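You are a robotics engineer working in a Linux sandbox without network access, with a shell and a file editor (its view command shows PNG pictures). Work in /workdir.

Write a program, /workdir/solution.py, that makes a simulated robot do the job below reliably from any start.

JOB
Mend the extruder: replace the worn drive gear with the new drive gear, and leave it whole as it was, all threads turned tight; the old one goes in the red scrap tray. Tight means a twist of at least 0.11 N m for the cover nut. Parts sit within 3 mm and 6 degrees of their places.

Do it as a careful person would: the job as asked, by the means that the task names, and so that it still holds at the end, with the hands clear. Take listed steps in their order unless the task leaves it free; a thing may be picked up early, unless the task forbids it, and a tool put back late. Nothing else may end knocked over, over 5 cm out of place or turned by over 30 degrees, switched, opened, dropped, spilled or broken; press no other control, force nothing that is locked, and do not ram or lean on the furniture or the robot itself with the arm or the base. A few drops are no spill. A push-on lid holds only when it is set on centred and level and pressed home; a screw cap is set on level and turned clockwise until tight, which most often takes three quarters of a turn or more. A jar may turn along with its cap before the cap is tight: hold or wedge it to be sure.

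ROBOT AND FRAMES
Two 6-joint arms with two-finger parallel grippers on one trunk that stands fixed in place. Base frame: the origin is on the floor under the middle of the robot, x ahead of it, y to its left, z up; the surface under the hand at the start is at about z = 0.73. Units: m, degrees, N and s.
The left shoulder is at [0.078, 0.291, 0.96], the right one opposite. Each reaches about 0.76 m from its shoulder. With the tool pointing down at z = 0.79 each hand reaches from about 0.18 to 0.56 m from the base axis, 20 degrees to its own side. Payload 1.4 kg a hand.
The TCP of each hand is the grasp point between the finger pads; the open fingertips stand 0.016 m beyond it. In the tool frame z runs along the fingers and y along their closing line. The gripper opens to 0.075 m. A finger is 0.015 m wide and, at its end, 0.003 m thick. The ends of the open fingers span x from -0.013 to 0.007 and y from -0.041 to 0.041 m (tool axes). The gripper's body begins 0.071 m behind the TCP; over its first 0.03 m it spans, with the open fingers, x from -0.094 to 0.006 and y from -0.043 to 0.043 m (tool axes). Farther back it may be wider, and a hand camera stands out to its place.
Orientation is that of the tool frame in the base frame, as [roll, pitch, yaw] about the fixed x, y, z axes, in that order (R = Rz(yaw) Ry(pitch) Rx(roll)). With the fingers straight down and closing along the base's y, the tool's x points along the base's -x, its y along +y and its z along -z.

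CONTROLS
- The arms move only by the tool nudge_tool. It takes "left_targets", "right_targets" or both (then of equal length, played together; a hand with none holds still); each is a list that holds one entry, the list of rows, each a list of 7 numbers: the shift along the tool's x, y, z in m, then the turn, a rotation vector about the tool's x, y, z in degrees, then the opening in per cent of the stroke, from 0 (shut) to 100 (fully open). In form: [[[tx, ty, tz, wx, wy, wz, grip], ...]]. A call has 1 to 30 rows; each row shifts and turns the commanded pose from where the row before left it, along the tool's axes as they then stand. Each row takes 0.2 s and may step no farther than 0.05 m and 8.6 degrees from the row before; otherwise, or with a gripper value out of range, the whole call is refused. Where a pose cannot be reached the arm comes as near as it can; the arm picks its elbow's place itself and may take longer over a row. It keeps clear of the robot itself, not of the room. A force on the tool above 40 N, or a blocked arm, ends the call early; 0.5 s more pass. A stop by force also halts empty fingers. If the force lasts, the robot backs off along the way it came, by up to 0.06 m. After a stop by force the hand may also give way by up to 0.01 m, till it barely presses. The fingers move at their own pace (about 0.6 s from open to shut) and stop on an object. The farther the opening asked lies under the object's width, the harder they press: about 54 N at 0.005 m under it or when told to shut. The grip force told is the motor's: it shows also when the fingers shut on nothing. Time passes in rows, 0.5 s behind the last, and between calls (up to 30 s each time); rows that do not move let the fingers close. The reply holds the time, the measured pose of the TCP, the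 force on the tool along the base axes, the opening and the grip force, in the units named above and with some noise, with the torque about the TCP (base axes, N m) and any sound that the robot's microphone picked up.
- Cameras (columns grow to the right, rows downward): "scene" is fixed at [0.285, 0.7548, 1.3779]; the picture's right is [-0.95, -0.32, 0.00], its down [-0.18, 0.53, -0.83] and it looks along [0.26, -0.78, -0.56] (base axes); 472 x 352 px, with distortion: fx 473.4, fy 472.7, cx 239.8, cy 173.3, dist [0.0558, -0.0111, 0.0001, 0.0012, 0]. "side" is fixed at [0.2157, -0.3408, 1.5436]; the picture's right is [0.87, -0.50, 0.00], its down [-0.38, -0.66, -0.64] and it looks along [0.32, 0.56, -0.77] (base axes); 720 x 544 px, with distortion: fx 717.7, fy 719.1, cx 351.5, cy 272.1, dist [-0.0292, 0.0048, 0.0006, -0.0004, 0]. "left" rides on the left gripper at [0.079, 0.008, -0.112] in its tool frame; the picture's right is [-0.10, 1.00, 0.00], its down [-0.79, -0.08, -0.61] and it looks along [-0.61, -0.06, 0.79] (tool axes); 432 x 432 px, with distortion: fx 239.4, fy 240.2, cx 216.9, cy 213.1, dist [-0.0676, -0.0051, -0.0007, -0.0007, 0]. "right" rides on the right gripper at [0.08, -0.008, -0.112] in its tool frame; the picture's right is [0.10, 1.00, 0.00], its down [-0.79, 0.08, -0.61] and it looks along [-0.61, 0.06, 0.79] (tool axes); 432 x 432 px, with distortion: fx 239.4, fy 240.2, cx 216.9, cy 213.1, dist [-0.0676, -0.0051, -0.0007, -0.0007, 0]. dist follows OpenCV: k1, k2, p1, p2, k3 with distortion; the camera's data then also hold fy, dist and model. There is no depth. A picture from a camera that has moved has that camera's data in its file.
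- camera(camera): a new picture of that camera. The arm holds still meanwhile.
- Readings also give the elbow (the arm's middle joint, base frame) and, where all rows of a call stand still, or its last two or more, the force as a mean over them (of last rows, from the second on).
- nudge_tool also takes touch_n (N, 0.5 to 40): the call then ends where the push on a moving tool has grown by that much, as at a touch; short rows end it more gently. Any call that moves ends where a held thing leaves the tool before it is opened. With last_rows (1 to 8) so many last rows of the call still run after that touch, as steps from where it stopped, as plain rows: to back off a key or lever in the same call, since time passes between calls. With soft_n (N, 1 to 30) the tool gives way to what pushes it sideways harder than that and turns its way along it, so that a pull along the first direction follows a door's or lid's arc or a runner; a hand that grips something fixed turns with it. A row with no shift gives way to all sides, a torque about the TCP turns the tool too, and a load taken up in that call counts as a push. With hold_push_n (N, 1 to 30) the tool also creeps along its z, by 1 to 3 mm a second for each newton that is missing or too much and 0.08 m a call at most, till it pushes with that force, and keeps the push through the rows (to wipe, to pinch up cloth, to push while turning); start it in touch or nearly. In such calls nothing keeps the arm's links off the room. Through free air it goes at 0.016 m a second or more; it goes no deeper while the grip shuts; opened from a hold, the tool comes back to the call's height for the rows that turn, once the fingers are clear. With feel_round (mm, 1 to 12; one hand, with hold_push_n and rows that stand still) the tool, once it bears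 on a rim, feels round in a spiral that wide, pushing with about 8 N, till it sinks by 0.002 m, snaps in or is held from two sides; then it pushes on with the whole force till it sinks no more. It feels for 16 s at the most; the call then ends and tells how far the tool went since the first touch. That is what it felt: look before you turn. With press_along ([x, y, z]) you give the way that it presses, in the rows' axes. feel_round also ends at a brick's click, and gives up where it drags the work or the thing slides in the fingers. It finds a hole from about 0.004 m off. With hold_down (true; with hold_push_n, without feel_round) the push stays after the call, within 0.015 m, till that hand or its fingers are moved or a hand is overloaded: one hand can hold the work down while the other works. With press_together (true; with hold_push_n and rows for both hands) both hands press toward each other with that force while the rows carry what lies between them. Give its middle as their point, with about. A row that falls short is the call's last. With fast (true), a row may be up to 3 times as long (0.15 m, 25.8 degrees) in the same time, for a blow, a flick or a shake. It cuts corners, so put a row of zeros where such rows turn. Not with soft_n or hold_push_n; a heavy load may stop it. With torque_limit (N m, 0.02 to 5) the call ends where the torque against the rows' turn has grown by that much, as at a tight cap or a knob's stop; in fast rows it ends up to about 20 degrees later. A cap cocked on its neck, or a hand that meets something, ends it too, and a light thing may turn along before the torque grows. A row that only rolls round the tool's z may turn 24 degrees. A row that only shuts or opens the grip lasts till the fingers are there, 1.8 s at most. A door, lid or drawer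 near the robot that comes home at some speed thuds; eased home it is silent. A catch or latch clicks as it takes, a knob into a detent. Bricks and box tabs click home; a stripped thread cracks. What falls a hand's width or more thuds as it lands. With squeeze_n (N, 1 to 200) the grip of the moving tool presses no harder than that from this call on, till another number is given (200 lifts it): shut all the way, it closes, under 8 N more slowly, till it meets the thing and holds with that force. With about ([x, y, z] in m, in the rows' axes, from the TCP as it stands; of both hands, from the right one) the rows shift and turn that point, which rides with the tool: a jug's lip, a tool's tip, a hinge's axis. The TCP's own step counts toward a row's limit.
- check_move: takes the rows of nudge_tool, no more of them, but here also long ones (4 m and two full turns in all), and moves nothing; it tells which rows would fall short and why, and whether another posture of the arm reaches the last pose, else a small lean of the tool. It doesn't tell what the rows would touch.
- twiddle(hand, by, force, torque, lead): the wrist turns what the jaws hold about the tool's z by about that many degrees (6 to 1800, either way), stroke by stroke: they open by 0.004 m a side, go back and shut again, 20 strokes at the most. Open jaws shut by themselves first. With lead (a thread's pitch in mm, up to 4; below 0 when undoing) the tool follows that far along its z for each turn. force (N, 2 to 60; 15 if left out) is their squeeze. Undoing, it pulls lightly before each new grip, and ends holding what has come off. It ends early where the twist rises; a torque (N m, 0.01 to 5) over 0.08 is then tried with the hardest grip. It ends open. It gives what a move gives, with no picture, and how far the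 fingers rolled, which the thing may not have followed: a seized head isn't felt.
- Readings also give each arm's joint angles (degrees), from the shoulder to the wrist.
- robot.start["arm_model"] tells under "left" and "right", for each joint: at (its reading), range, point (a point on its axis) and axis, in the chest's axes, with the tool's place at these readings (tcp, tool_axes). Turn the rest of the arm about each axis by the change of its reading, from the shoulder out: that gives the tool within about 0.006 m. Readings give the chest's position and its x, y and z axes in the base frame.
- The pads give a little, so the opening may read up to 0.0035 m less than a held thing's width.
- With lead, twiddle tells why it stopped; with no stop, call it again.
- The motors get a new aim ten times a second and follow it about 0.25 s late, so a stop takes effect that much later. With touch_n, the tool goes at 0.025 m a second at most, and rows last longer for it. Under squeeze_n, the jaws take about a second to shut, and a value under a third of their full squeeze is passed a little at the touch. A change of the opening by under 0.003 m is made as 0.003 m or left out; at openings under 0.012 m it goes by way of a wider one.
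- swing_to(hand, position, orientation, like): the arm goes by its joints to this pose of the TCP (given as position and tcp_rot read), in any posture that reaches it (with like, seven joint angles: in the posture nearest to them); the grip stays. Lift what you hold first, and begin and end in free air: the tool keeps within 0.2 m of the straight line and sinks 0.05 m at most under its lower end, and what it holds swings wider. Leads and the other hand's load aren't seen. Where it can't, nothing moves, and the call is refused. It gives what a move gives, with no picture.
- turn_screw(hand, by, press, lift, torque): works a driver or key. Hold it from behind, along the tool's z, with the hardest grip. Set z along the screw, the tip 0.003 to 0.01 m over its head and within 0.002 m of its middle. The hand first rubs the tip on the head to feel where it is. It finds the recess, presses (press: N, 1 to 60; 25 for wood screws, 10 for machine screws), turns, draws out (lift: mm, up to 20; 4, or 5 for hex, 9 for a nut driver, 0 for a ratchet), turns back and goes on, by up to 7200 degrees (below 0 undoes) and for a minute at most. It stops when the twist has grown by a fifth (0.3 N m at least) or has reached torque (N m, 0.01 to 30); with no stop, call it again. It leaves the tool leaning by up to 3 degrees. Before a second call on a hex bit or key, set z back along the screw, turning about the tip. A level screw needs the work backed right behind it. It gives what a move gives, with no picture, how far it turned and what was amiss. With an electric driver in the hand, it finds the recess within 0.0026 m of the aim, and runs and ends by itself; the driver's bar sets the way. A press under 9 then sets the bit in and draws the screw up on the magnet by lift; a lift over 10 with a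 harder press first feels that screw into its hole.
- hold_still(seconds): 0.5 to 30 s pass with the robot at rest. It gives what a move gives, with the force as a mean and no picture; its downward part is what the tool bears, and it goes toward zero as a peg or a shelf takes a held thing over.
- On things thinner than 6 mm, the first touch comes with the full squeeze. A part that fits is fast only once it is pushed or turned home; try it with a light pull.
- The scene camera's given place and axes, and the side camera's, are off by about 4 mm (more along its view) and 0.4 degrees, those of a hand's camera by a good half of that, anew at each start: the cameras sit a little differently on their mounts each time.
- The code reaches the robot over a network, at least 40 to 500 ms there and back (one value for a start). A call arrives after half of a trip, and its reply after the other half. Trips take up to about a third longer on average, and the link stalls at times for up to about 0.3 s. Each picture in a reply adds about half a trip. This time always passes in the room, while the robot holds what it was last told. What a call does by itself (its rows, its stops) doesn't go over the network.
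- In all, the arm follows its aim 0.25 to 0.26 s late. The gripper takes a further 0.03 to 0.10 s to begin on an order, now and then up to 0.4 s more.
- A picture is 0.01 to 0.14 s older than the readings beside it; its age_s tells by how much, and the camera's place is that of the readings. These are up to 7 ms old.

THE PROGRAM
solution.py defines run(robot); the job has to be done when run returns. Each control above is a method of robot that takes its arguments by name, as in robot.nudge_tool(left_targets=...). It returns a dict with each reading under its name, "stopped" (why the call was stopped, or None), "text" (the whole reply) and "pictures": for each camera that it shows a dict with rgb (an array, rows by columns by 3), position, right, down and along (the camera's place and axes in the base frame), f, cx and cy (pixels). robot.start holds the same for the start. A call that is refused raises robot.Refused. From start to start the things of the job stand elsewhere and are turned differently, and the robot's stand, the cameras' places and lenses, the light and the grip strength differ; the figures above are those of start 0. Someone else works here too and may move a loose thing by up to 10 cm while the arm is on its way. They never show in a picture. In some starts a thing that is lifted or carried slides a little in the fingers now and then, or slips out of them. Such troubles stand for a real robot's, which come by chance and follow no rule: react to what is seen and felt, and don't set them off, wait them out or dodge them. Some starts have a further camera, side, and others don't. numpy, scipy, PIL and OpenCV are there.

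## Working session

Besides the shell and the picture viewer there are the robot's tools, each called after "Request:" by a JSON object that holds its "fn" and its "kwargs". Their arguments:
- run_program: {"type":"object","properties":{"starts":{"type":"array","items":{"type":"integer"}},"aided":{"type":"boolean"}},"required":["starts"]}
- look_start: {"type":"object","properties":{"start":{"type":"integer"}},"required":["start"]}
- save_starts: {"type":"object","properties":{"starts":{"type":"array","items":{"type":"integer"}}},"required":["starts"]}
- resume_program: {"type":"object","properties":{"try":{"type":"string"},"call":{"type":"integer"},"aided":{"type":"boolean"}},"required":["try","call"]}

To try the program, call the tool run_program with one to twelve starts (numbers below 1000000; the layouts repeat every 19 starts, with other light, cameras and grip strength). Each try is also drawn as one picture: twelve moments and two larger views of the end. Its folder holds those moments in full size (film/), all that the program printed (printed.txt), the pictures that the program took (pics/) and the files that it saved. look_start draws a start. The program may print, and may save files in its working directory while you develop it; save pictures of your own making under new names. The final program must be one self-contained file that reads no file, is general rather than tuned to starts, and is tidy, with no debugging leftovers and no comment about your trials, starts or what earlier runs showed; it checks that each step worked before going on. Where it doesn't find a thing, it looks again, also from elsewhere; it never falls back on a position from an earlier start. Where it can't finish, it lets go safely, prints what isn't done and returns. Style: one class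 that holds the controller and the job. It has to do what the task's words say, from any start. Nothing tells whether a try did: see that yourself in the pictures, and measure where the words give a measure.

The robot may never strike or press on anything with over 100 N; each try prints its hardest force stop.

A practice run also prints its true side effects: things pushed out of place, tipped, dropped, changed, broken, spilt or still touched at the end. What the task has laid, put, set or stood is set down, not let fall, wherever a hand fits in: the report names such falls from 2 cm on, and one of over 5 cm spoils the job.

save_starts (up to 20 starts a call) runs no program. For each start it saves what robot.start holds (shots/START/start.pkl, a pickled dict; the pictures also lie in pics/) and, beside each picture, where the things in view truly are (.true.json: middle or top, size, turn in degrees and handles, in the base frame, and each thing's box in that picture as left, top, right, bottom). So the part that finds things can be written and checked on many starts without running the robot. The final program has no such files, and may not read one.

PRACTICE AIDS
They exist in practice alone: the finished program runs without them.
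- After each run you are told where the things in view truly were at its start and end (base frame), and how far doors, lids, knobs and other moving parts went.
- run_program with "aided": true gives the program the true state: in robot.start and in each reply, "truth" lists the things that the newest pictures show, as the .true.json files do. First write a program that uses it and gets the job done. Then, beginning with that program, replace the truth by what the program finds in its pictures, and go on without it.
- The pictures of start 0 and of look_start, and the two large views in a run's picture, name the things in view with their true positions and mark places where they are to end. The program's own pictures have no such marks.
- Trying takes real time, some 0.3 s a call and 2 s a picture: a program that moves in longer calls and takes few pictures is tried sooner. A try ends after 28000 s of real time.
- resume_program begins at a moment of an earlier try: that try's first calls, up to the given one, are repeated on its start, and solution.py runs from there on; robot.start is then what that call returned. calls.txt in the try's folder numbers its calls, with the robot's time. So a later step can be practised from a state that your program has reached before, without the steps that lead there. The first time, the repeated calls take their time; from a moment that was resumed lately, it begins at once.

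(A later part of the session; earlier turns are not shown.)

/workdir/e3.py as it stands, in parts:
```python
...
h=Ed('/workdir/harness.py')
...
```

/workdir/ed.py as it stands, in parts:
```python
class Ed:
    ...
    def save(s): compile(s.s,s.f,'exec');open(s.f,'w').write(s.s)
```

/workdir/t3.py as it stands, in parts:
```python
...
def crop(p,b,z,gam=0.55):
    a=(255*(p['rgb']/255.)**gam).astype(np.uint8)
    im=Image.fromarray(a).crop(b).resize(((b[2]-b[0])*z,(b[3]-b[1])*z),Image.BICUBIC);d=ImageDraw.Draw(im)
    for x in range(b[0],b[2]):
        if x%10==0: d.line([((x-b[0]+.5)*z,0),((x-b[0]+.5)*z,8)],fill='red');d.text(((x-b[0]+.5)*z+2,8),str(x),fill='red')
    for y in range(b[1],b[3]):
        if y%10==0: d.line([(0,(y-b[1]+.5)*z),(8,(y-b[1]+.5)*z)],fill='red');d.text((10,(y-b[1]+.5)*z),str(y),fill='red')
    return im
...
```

View /workdir/pics/end_a.png

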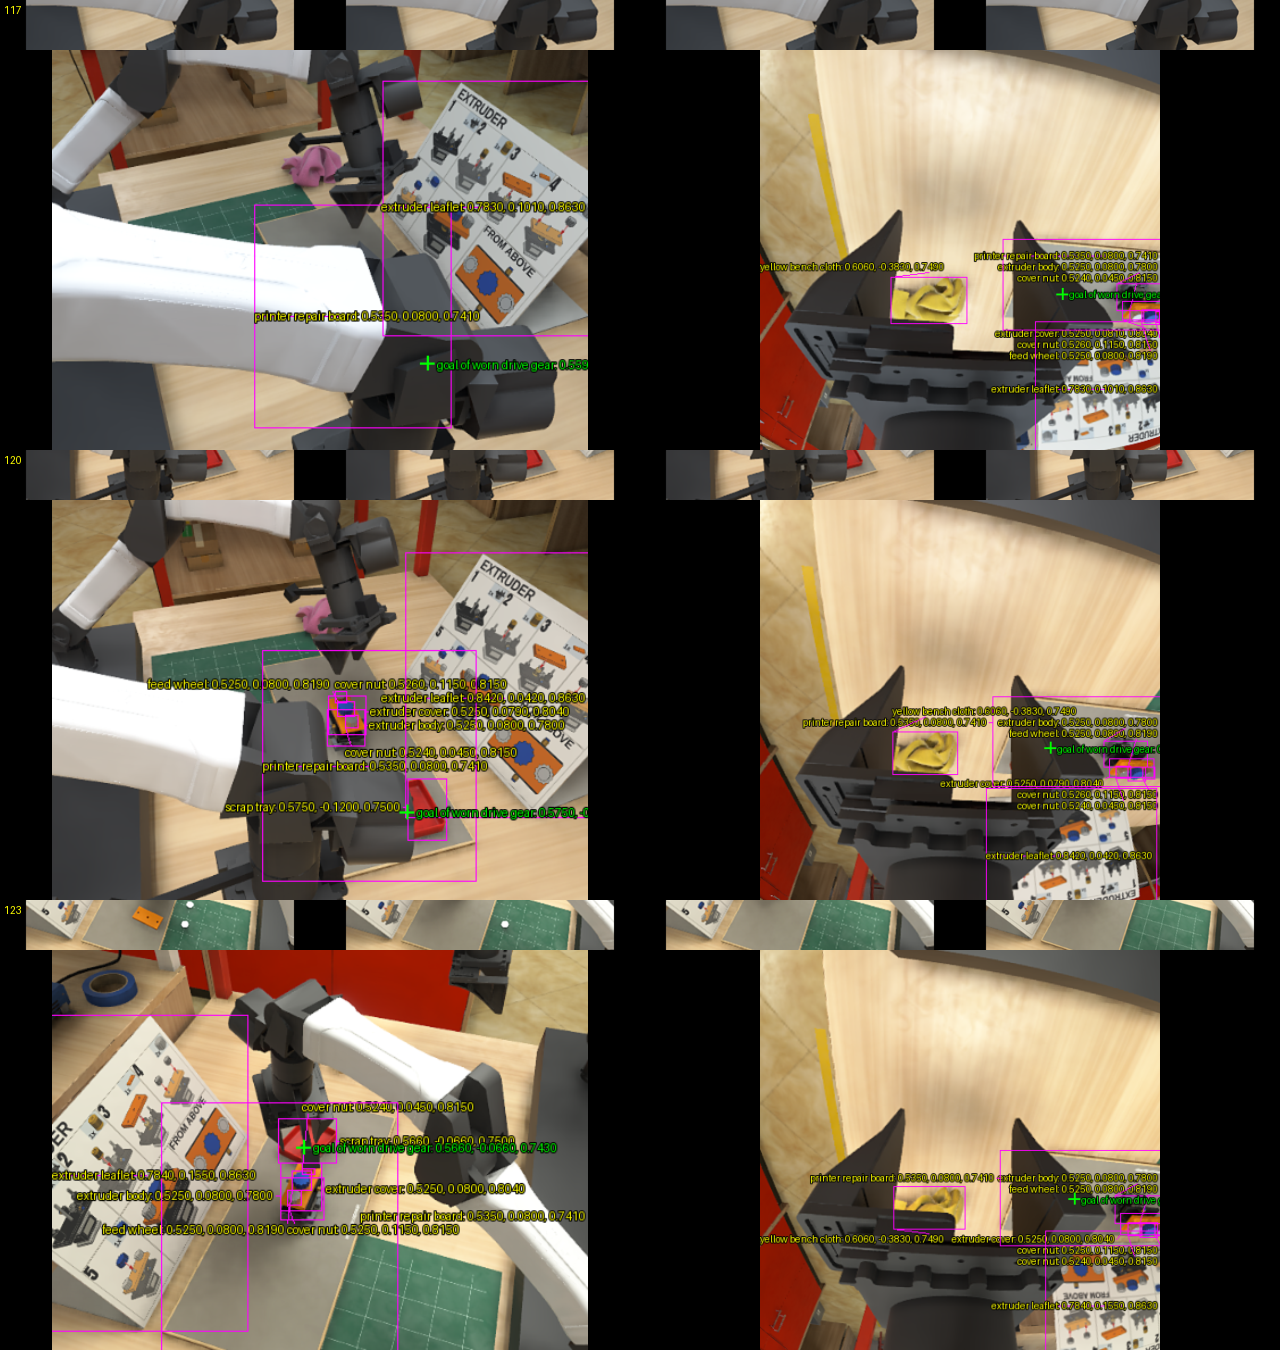

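```bash
cd /workdir && python3 - <<'E'
from PIL import Image,ImageDraw
import glob,numpy as np,cv2
m=Image.new('RGB',(260*6,260*5))
for r,s in enumerate((117,120,123)):
    fs=sorted(glob.glob(f'runs/057_start{s}/pics/*_left.png'))
    sc=[]
    for i,f in enumerate(fs):
        a=np.array(Image.open(f).convert('RGB')); h=cv2.cvtColor(a,cv2.COLOR_RGB2HSV)
        red=((h[...,0]<5)|(h[...,0]>174))&(h[...,1]>150)&(h[...,2]>70)
        sc.append(red[60:330,80:350].sum())
    sc=np.array(sc); top=int(sc.argmax())
    later=[i for i in range(top+4,len(fs))]
    later=sorted(sorted(later,key=lambda i:-sc[i])[:3])
    pick=[top,top+1,top+2]+later
    for k,i in enumerate(pick):
        im=Image.open(fs[i]).convert('RGB').rotate(180).resize((260,260)); ImageDraw.Draw(im).text((4,4),f'{s} '+fs[i][-12:-9],fill='yellow'); m.paste(im,(k*260,r*260))
for r,s in enumerate((109,121)):
    fs=sorted(glob.glob(f'runs/057_start{s}/pics/*_left.png')); n=len(fs)
    for k,fr in enumerate((.50,.55,.60,.65,.70,.99)):
        f=fs[int(fr*n)]
        im=Image.open(f).convert('RGB').rotate(180).crop((86,110,346,370)); ImageDraw.Draw(im).text((4,4),f'{s} '+f[-12:-9],fill='yellow'); m.paste(im,(k*260,(r+3)*260))
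m.save('pics/v.png')
E
```

```text
(no output)
```

View /workdir/pics/v.png

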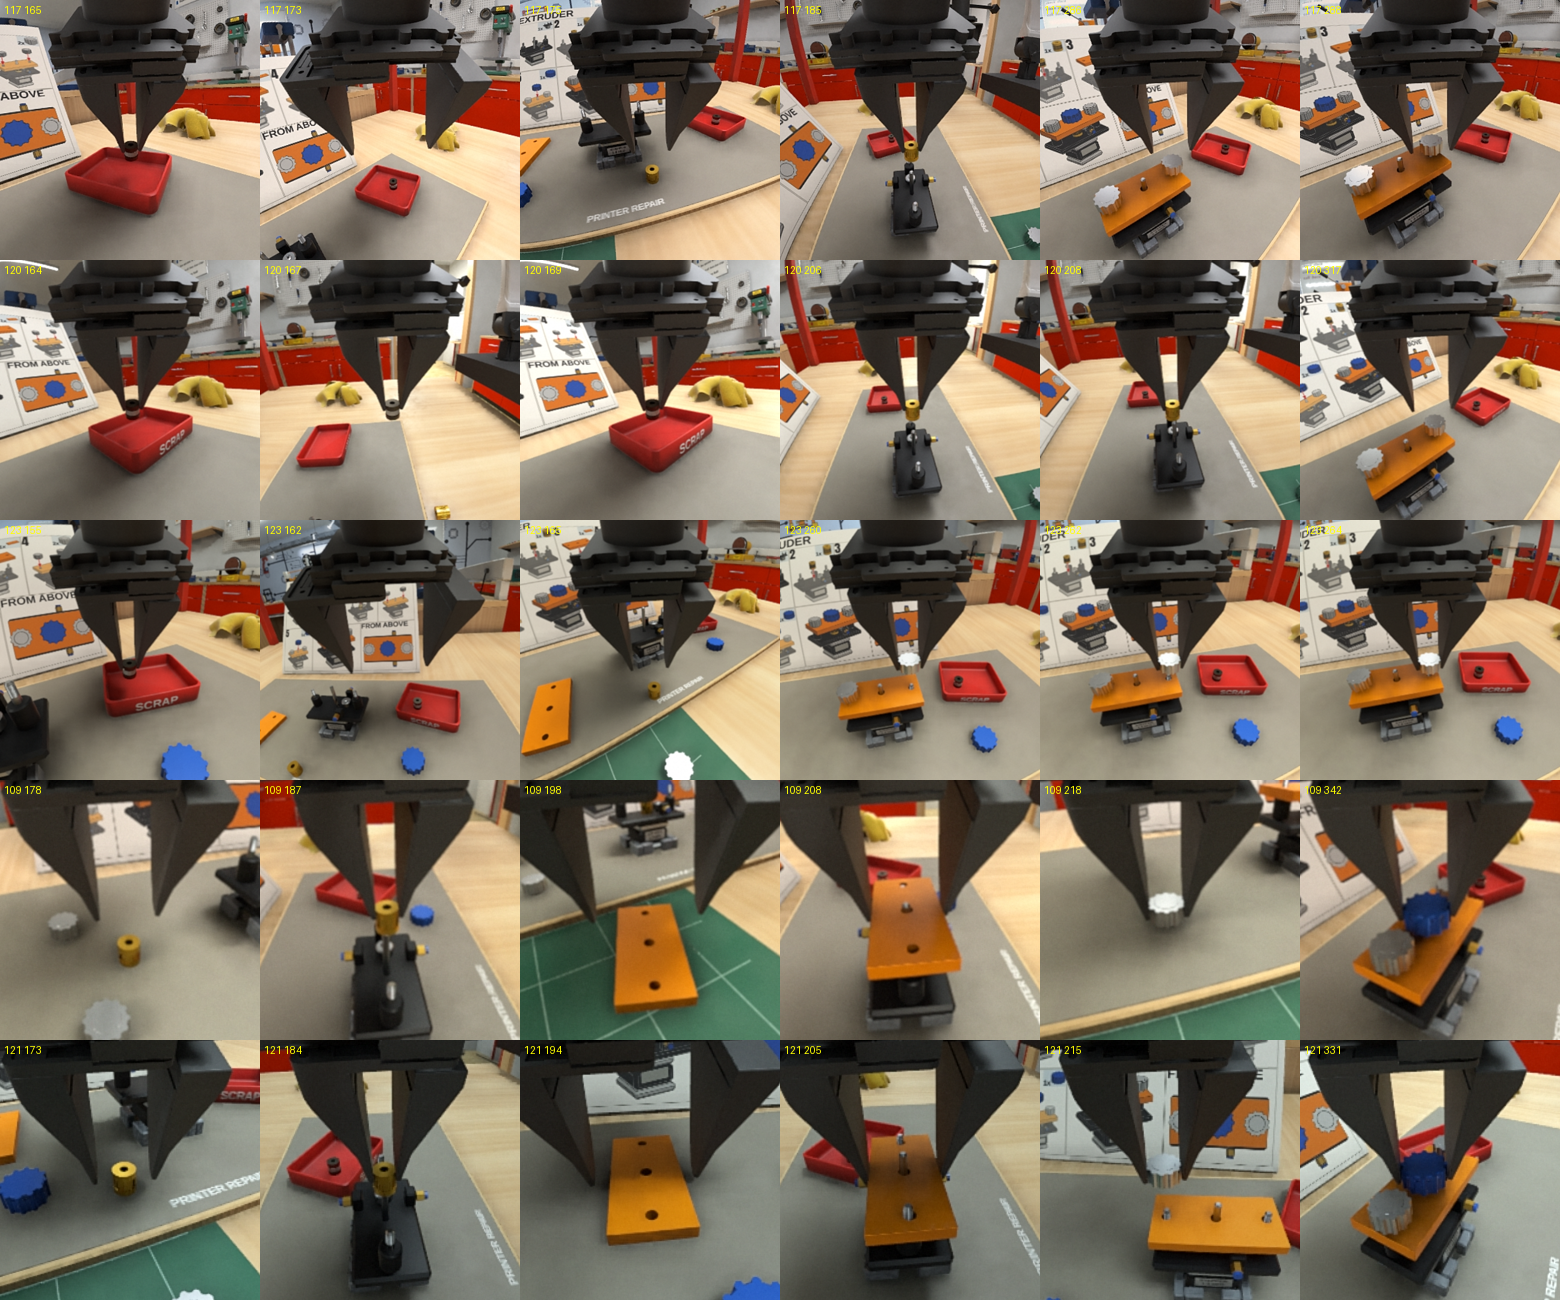

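```bash
cd /workdir && python3 - <<'E'
from PIL import Image,ImageDraw
import glob
m=Image.new('RGB',(260*6,260*2))
for r,(s,a,b) in enumerate(((109,188,207),(121,185,204))):
    fs=[f for f in sorted(glob.glob(f'runs/057_start{s}/pics/*_left.png')) if a<=int(f[-12:-9])<=b]
    fs=fs[:3]+fs[-3:]
    for k,f in enumerate(fs):
        im=Image.open(f).convert('RGB').rotate(180).crop((86,140,346,400)); ImageDraw.Draw(im).text((4,4),f'{s} '+f[-12:-9],fill='yellow'); m.paste(im,(k*260,r*260))
m.save('pics/v.png')
fs=sorted(glob.glob('runs/057_start125/pics/*_left.png')); n=len(fs); print(n)
pick=[fs[int(i*(n-1)/59)] for i in range(60)]
m=Image.new('RGB',(160*10,160*6))
for k,f in enumerate(pick):
    i=Image.open(f).convert('RGB').rotate(180).crop((86,120,346,380)).resize((160,160)); ImageDraw.Draw(i).text((4,4),f[-12:-9],fill='yellow'); m.paste(i,(k%10*160,k//10*160))
m.save('pics/v2.png')
E
grep -il "thud\|crack" runs/057_start*/calls.txt runs/057_start*/printed.txt; cmp solution.py runs/057_start125/solution.py && echo same; grep -n "open(\|truth\|import " solution.py
```

```text
206
same
6:from itertools import chain, product
7:from types import SimpleNamespace
9:import cv2
10:import numpy as np
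11:from scipy.optimize import least_squares
12:from scipy.spatial import ConvexHull
13:from scipy.spatial.transform import Rotation
```

View /workdir/pics/v.png

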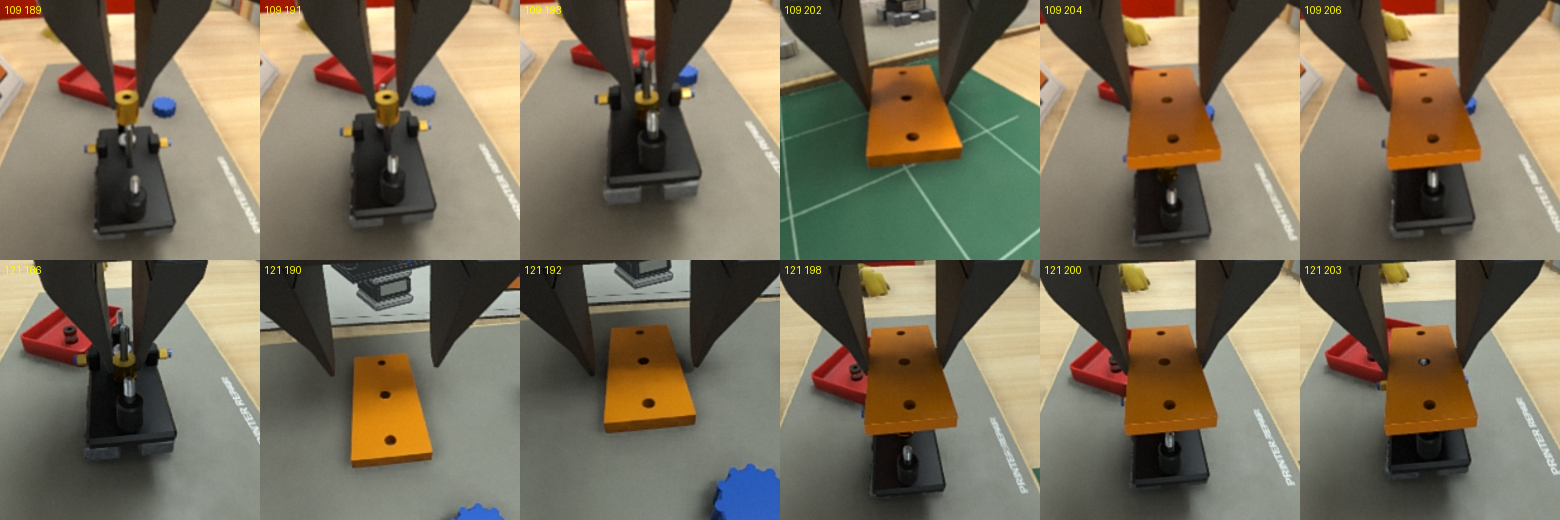

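View /workdir/pics/v2.png

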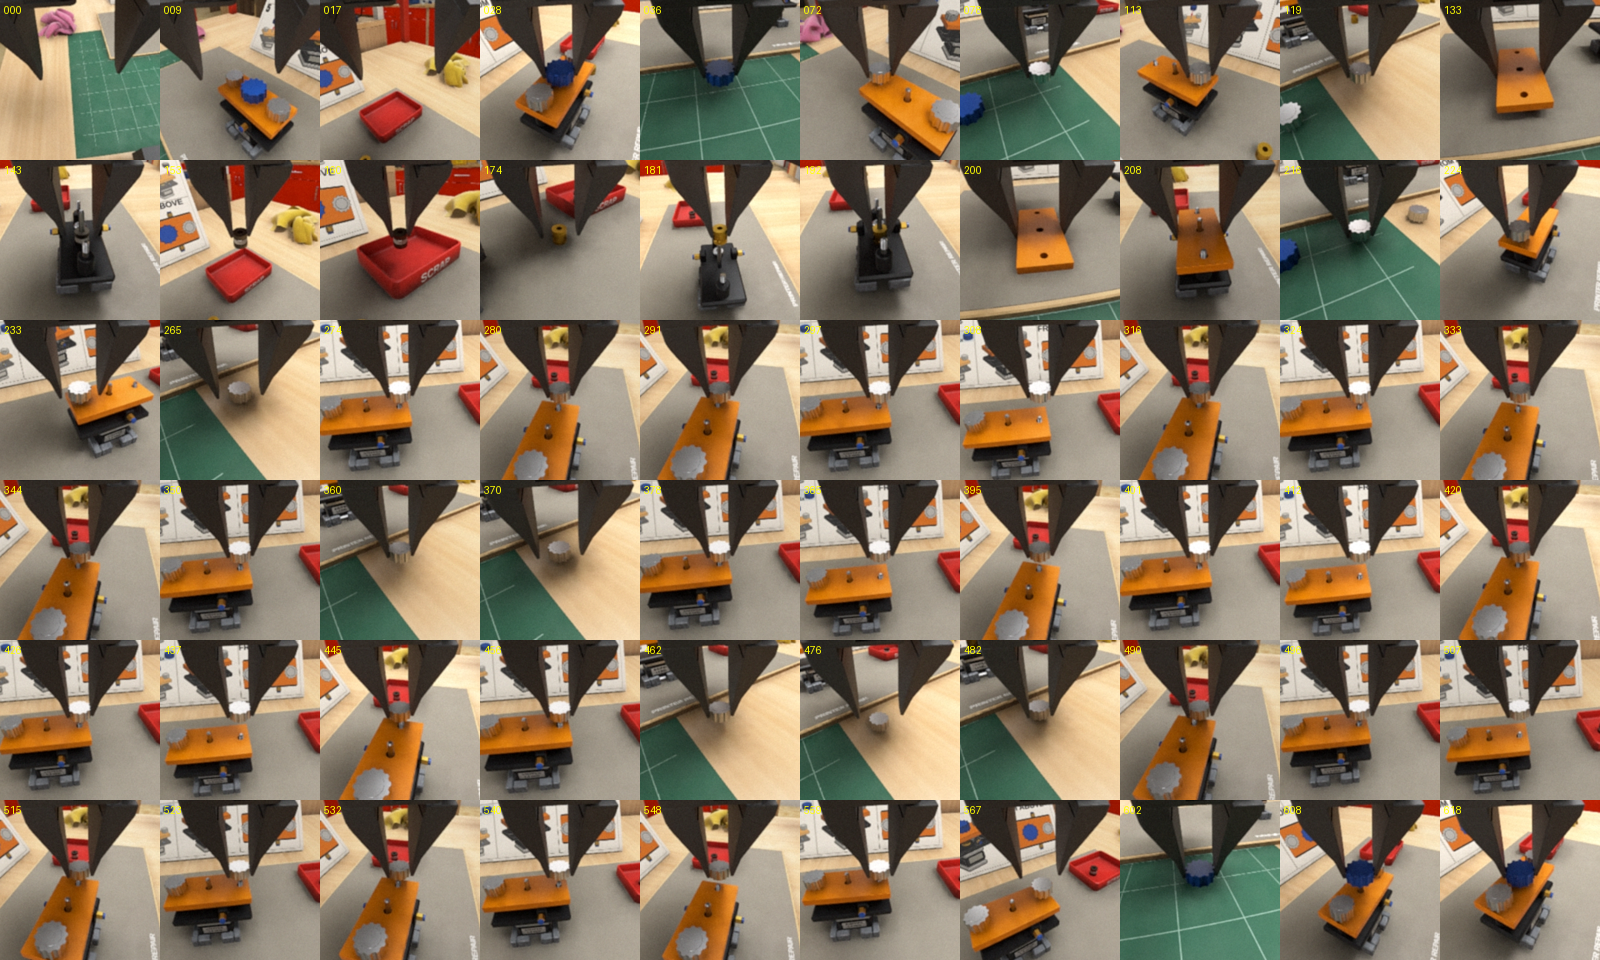

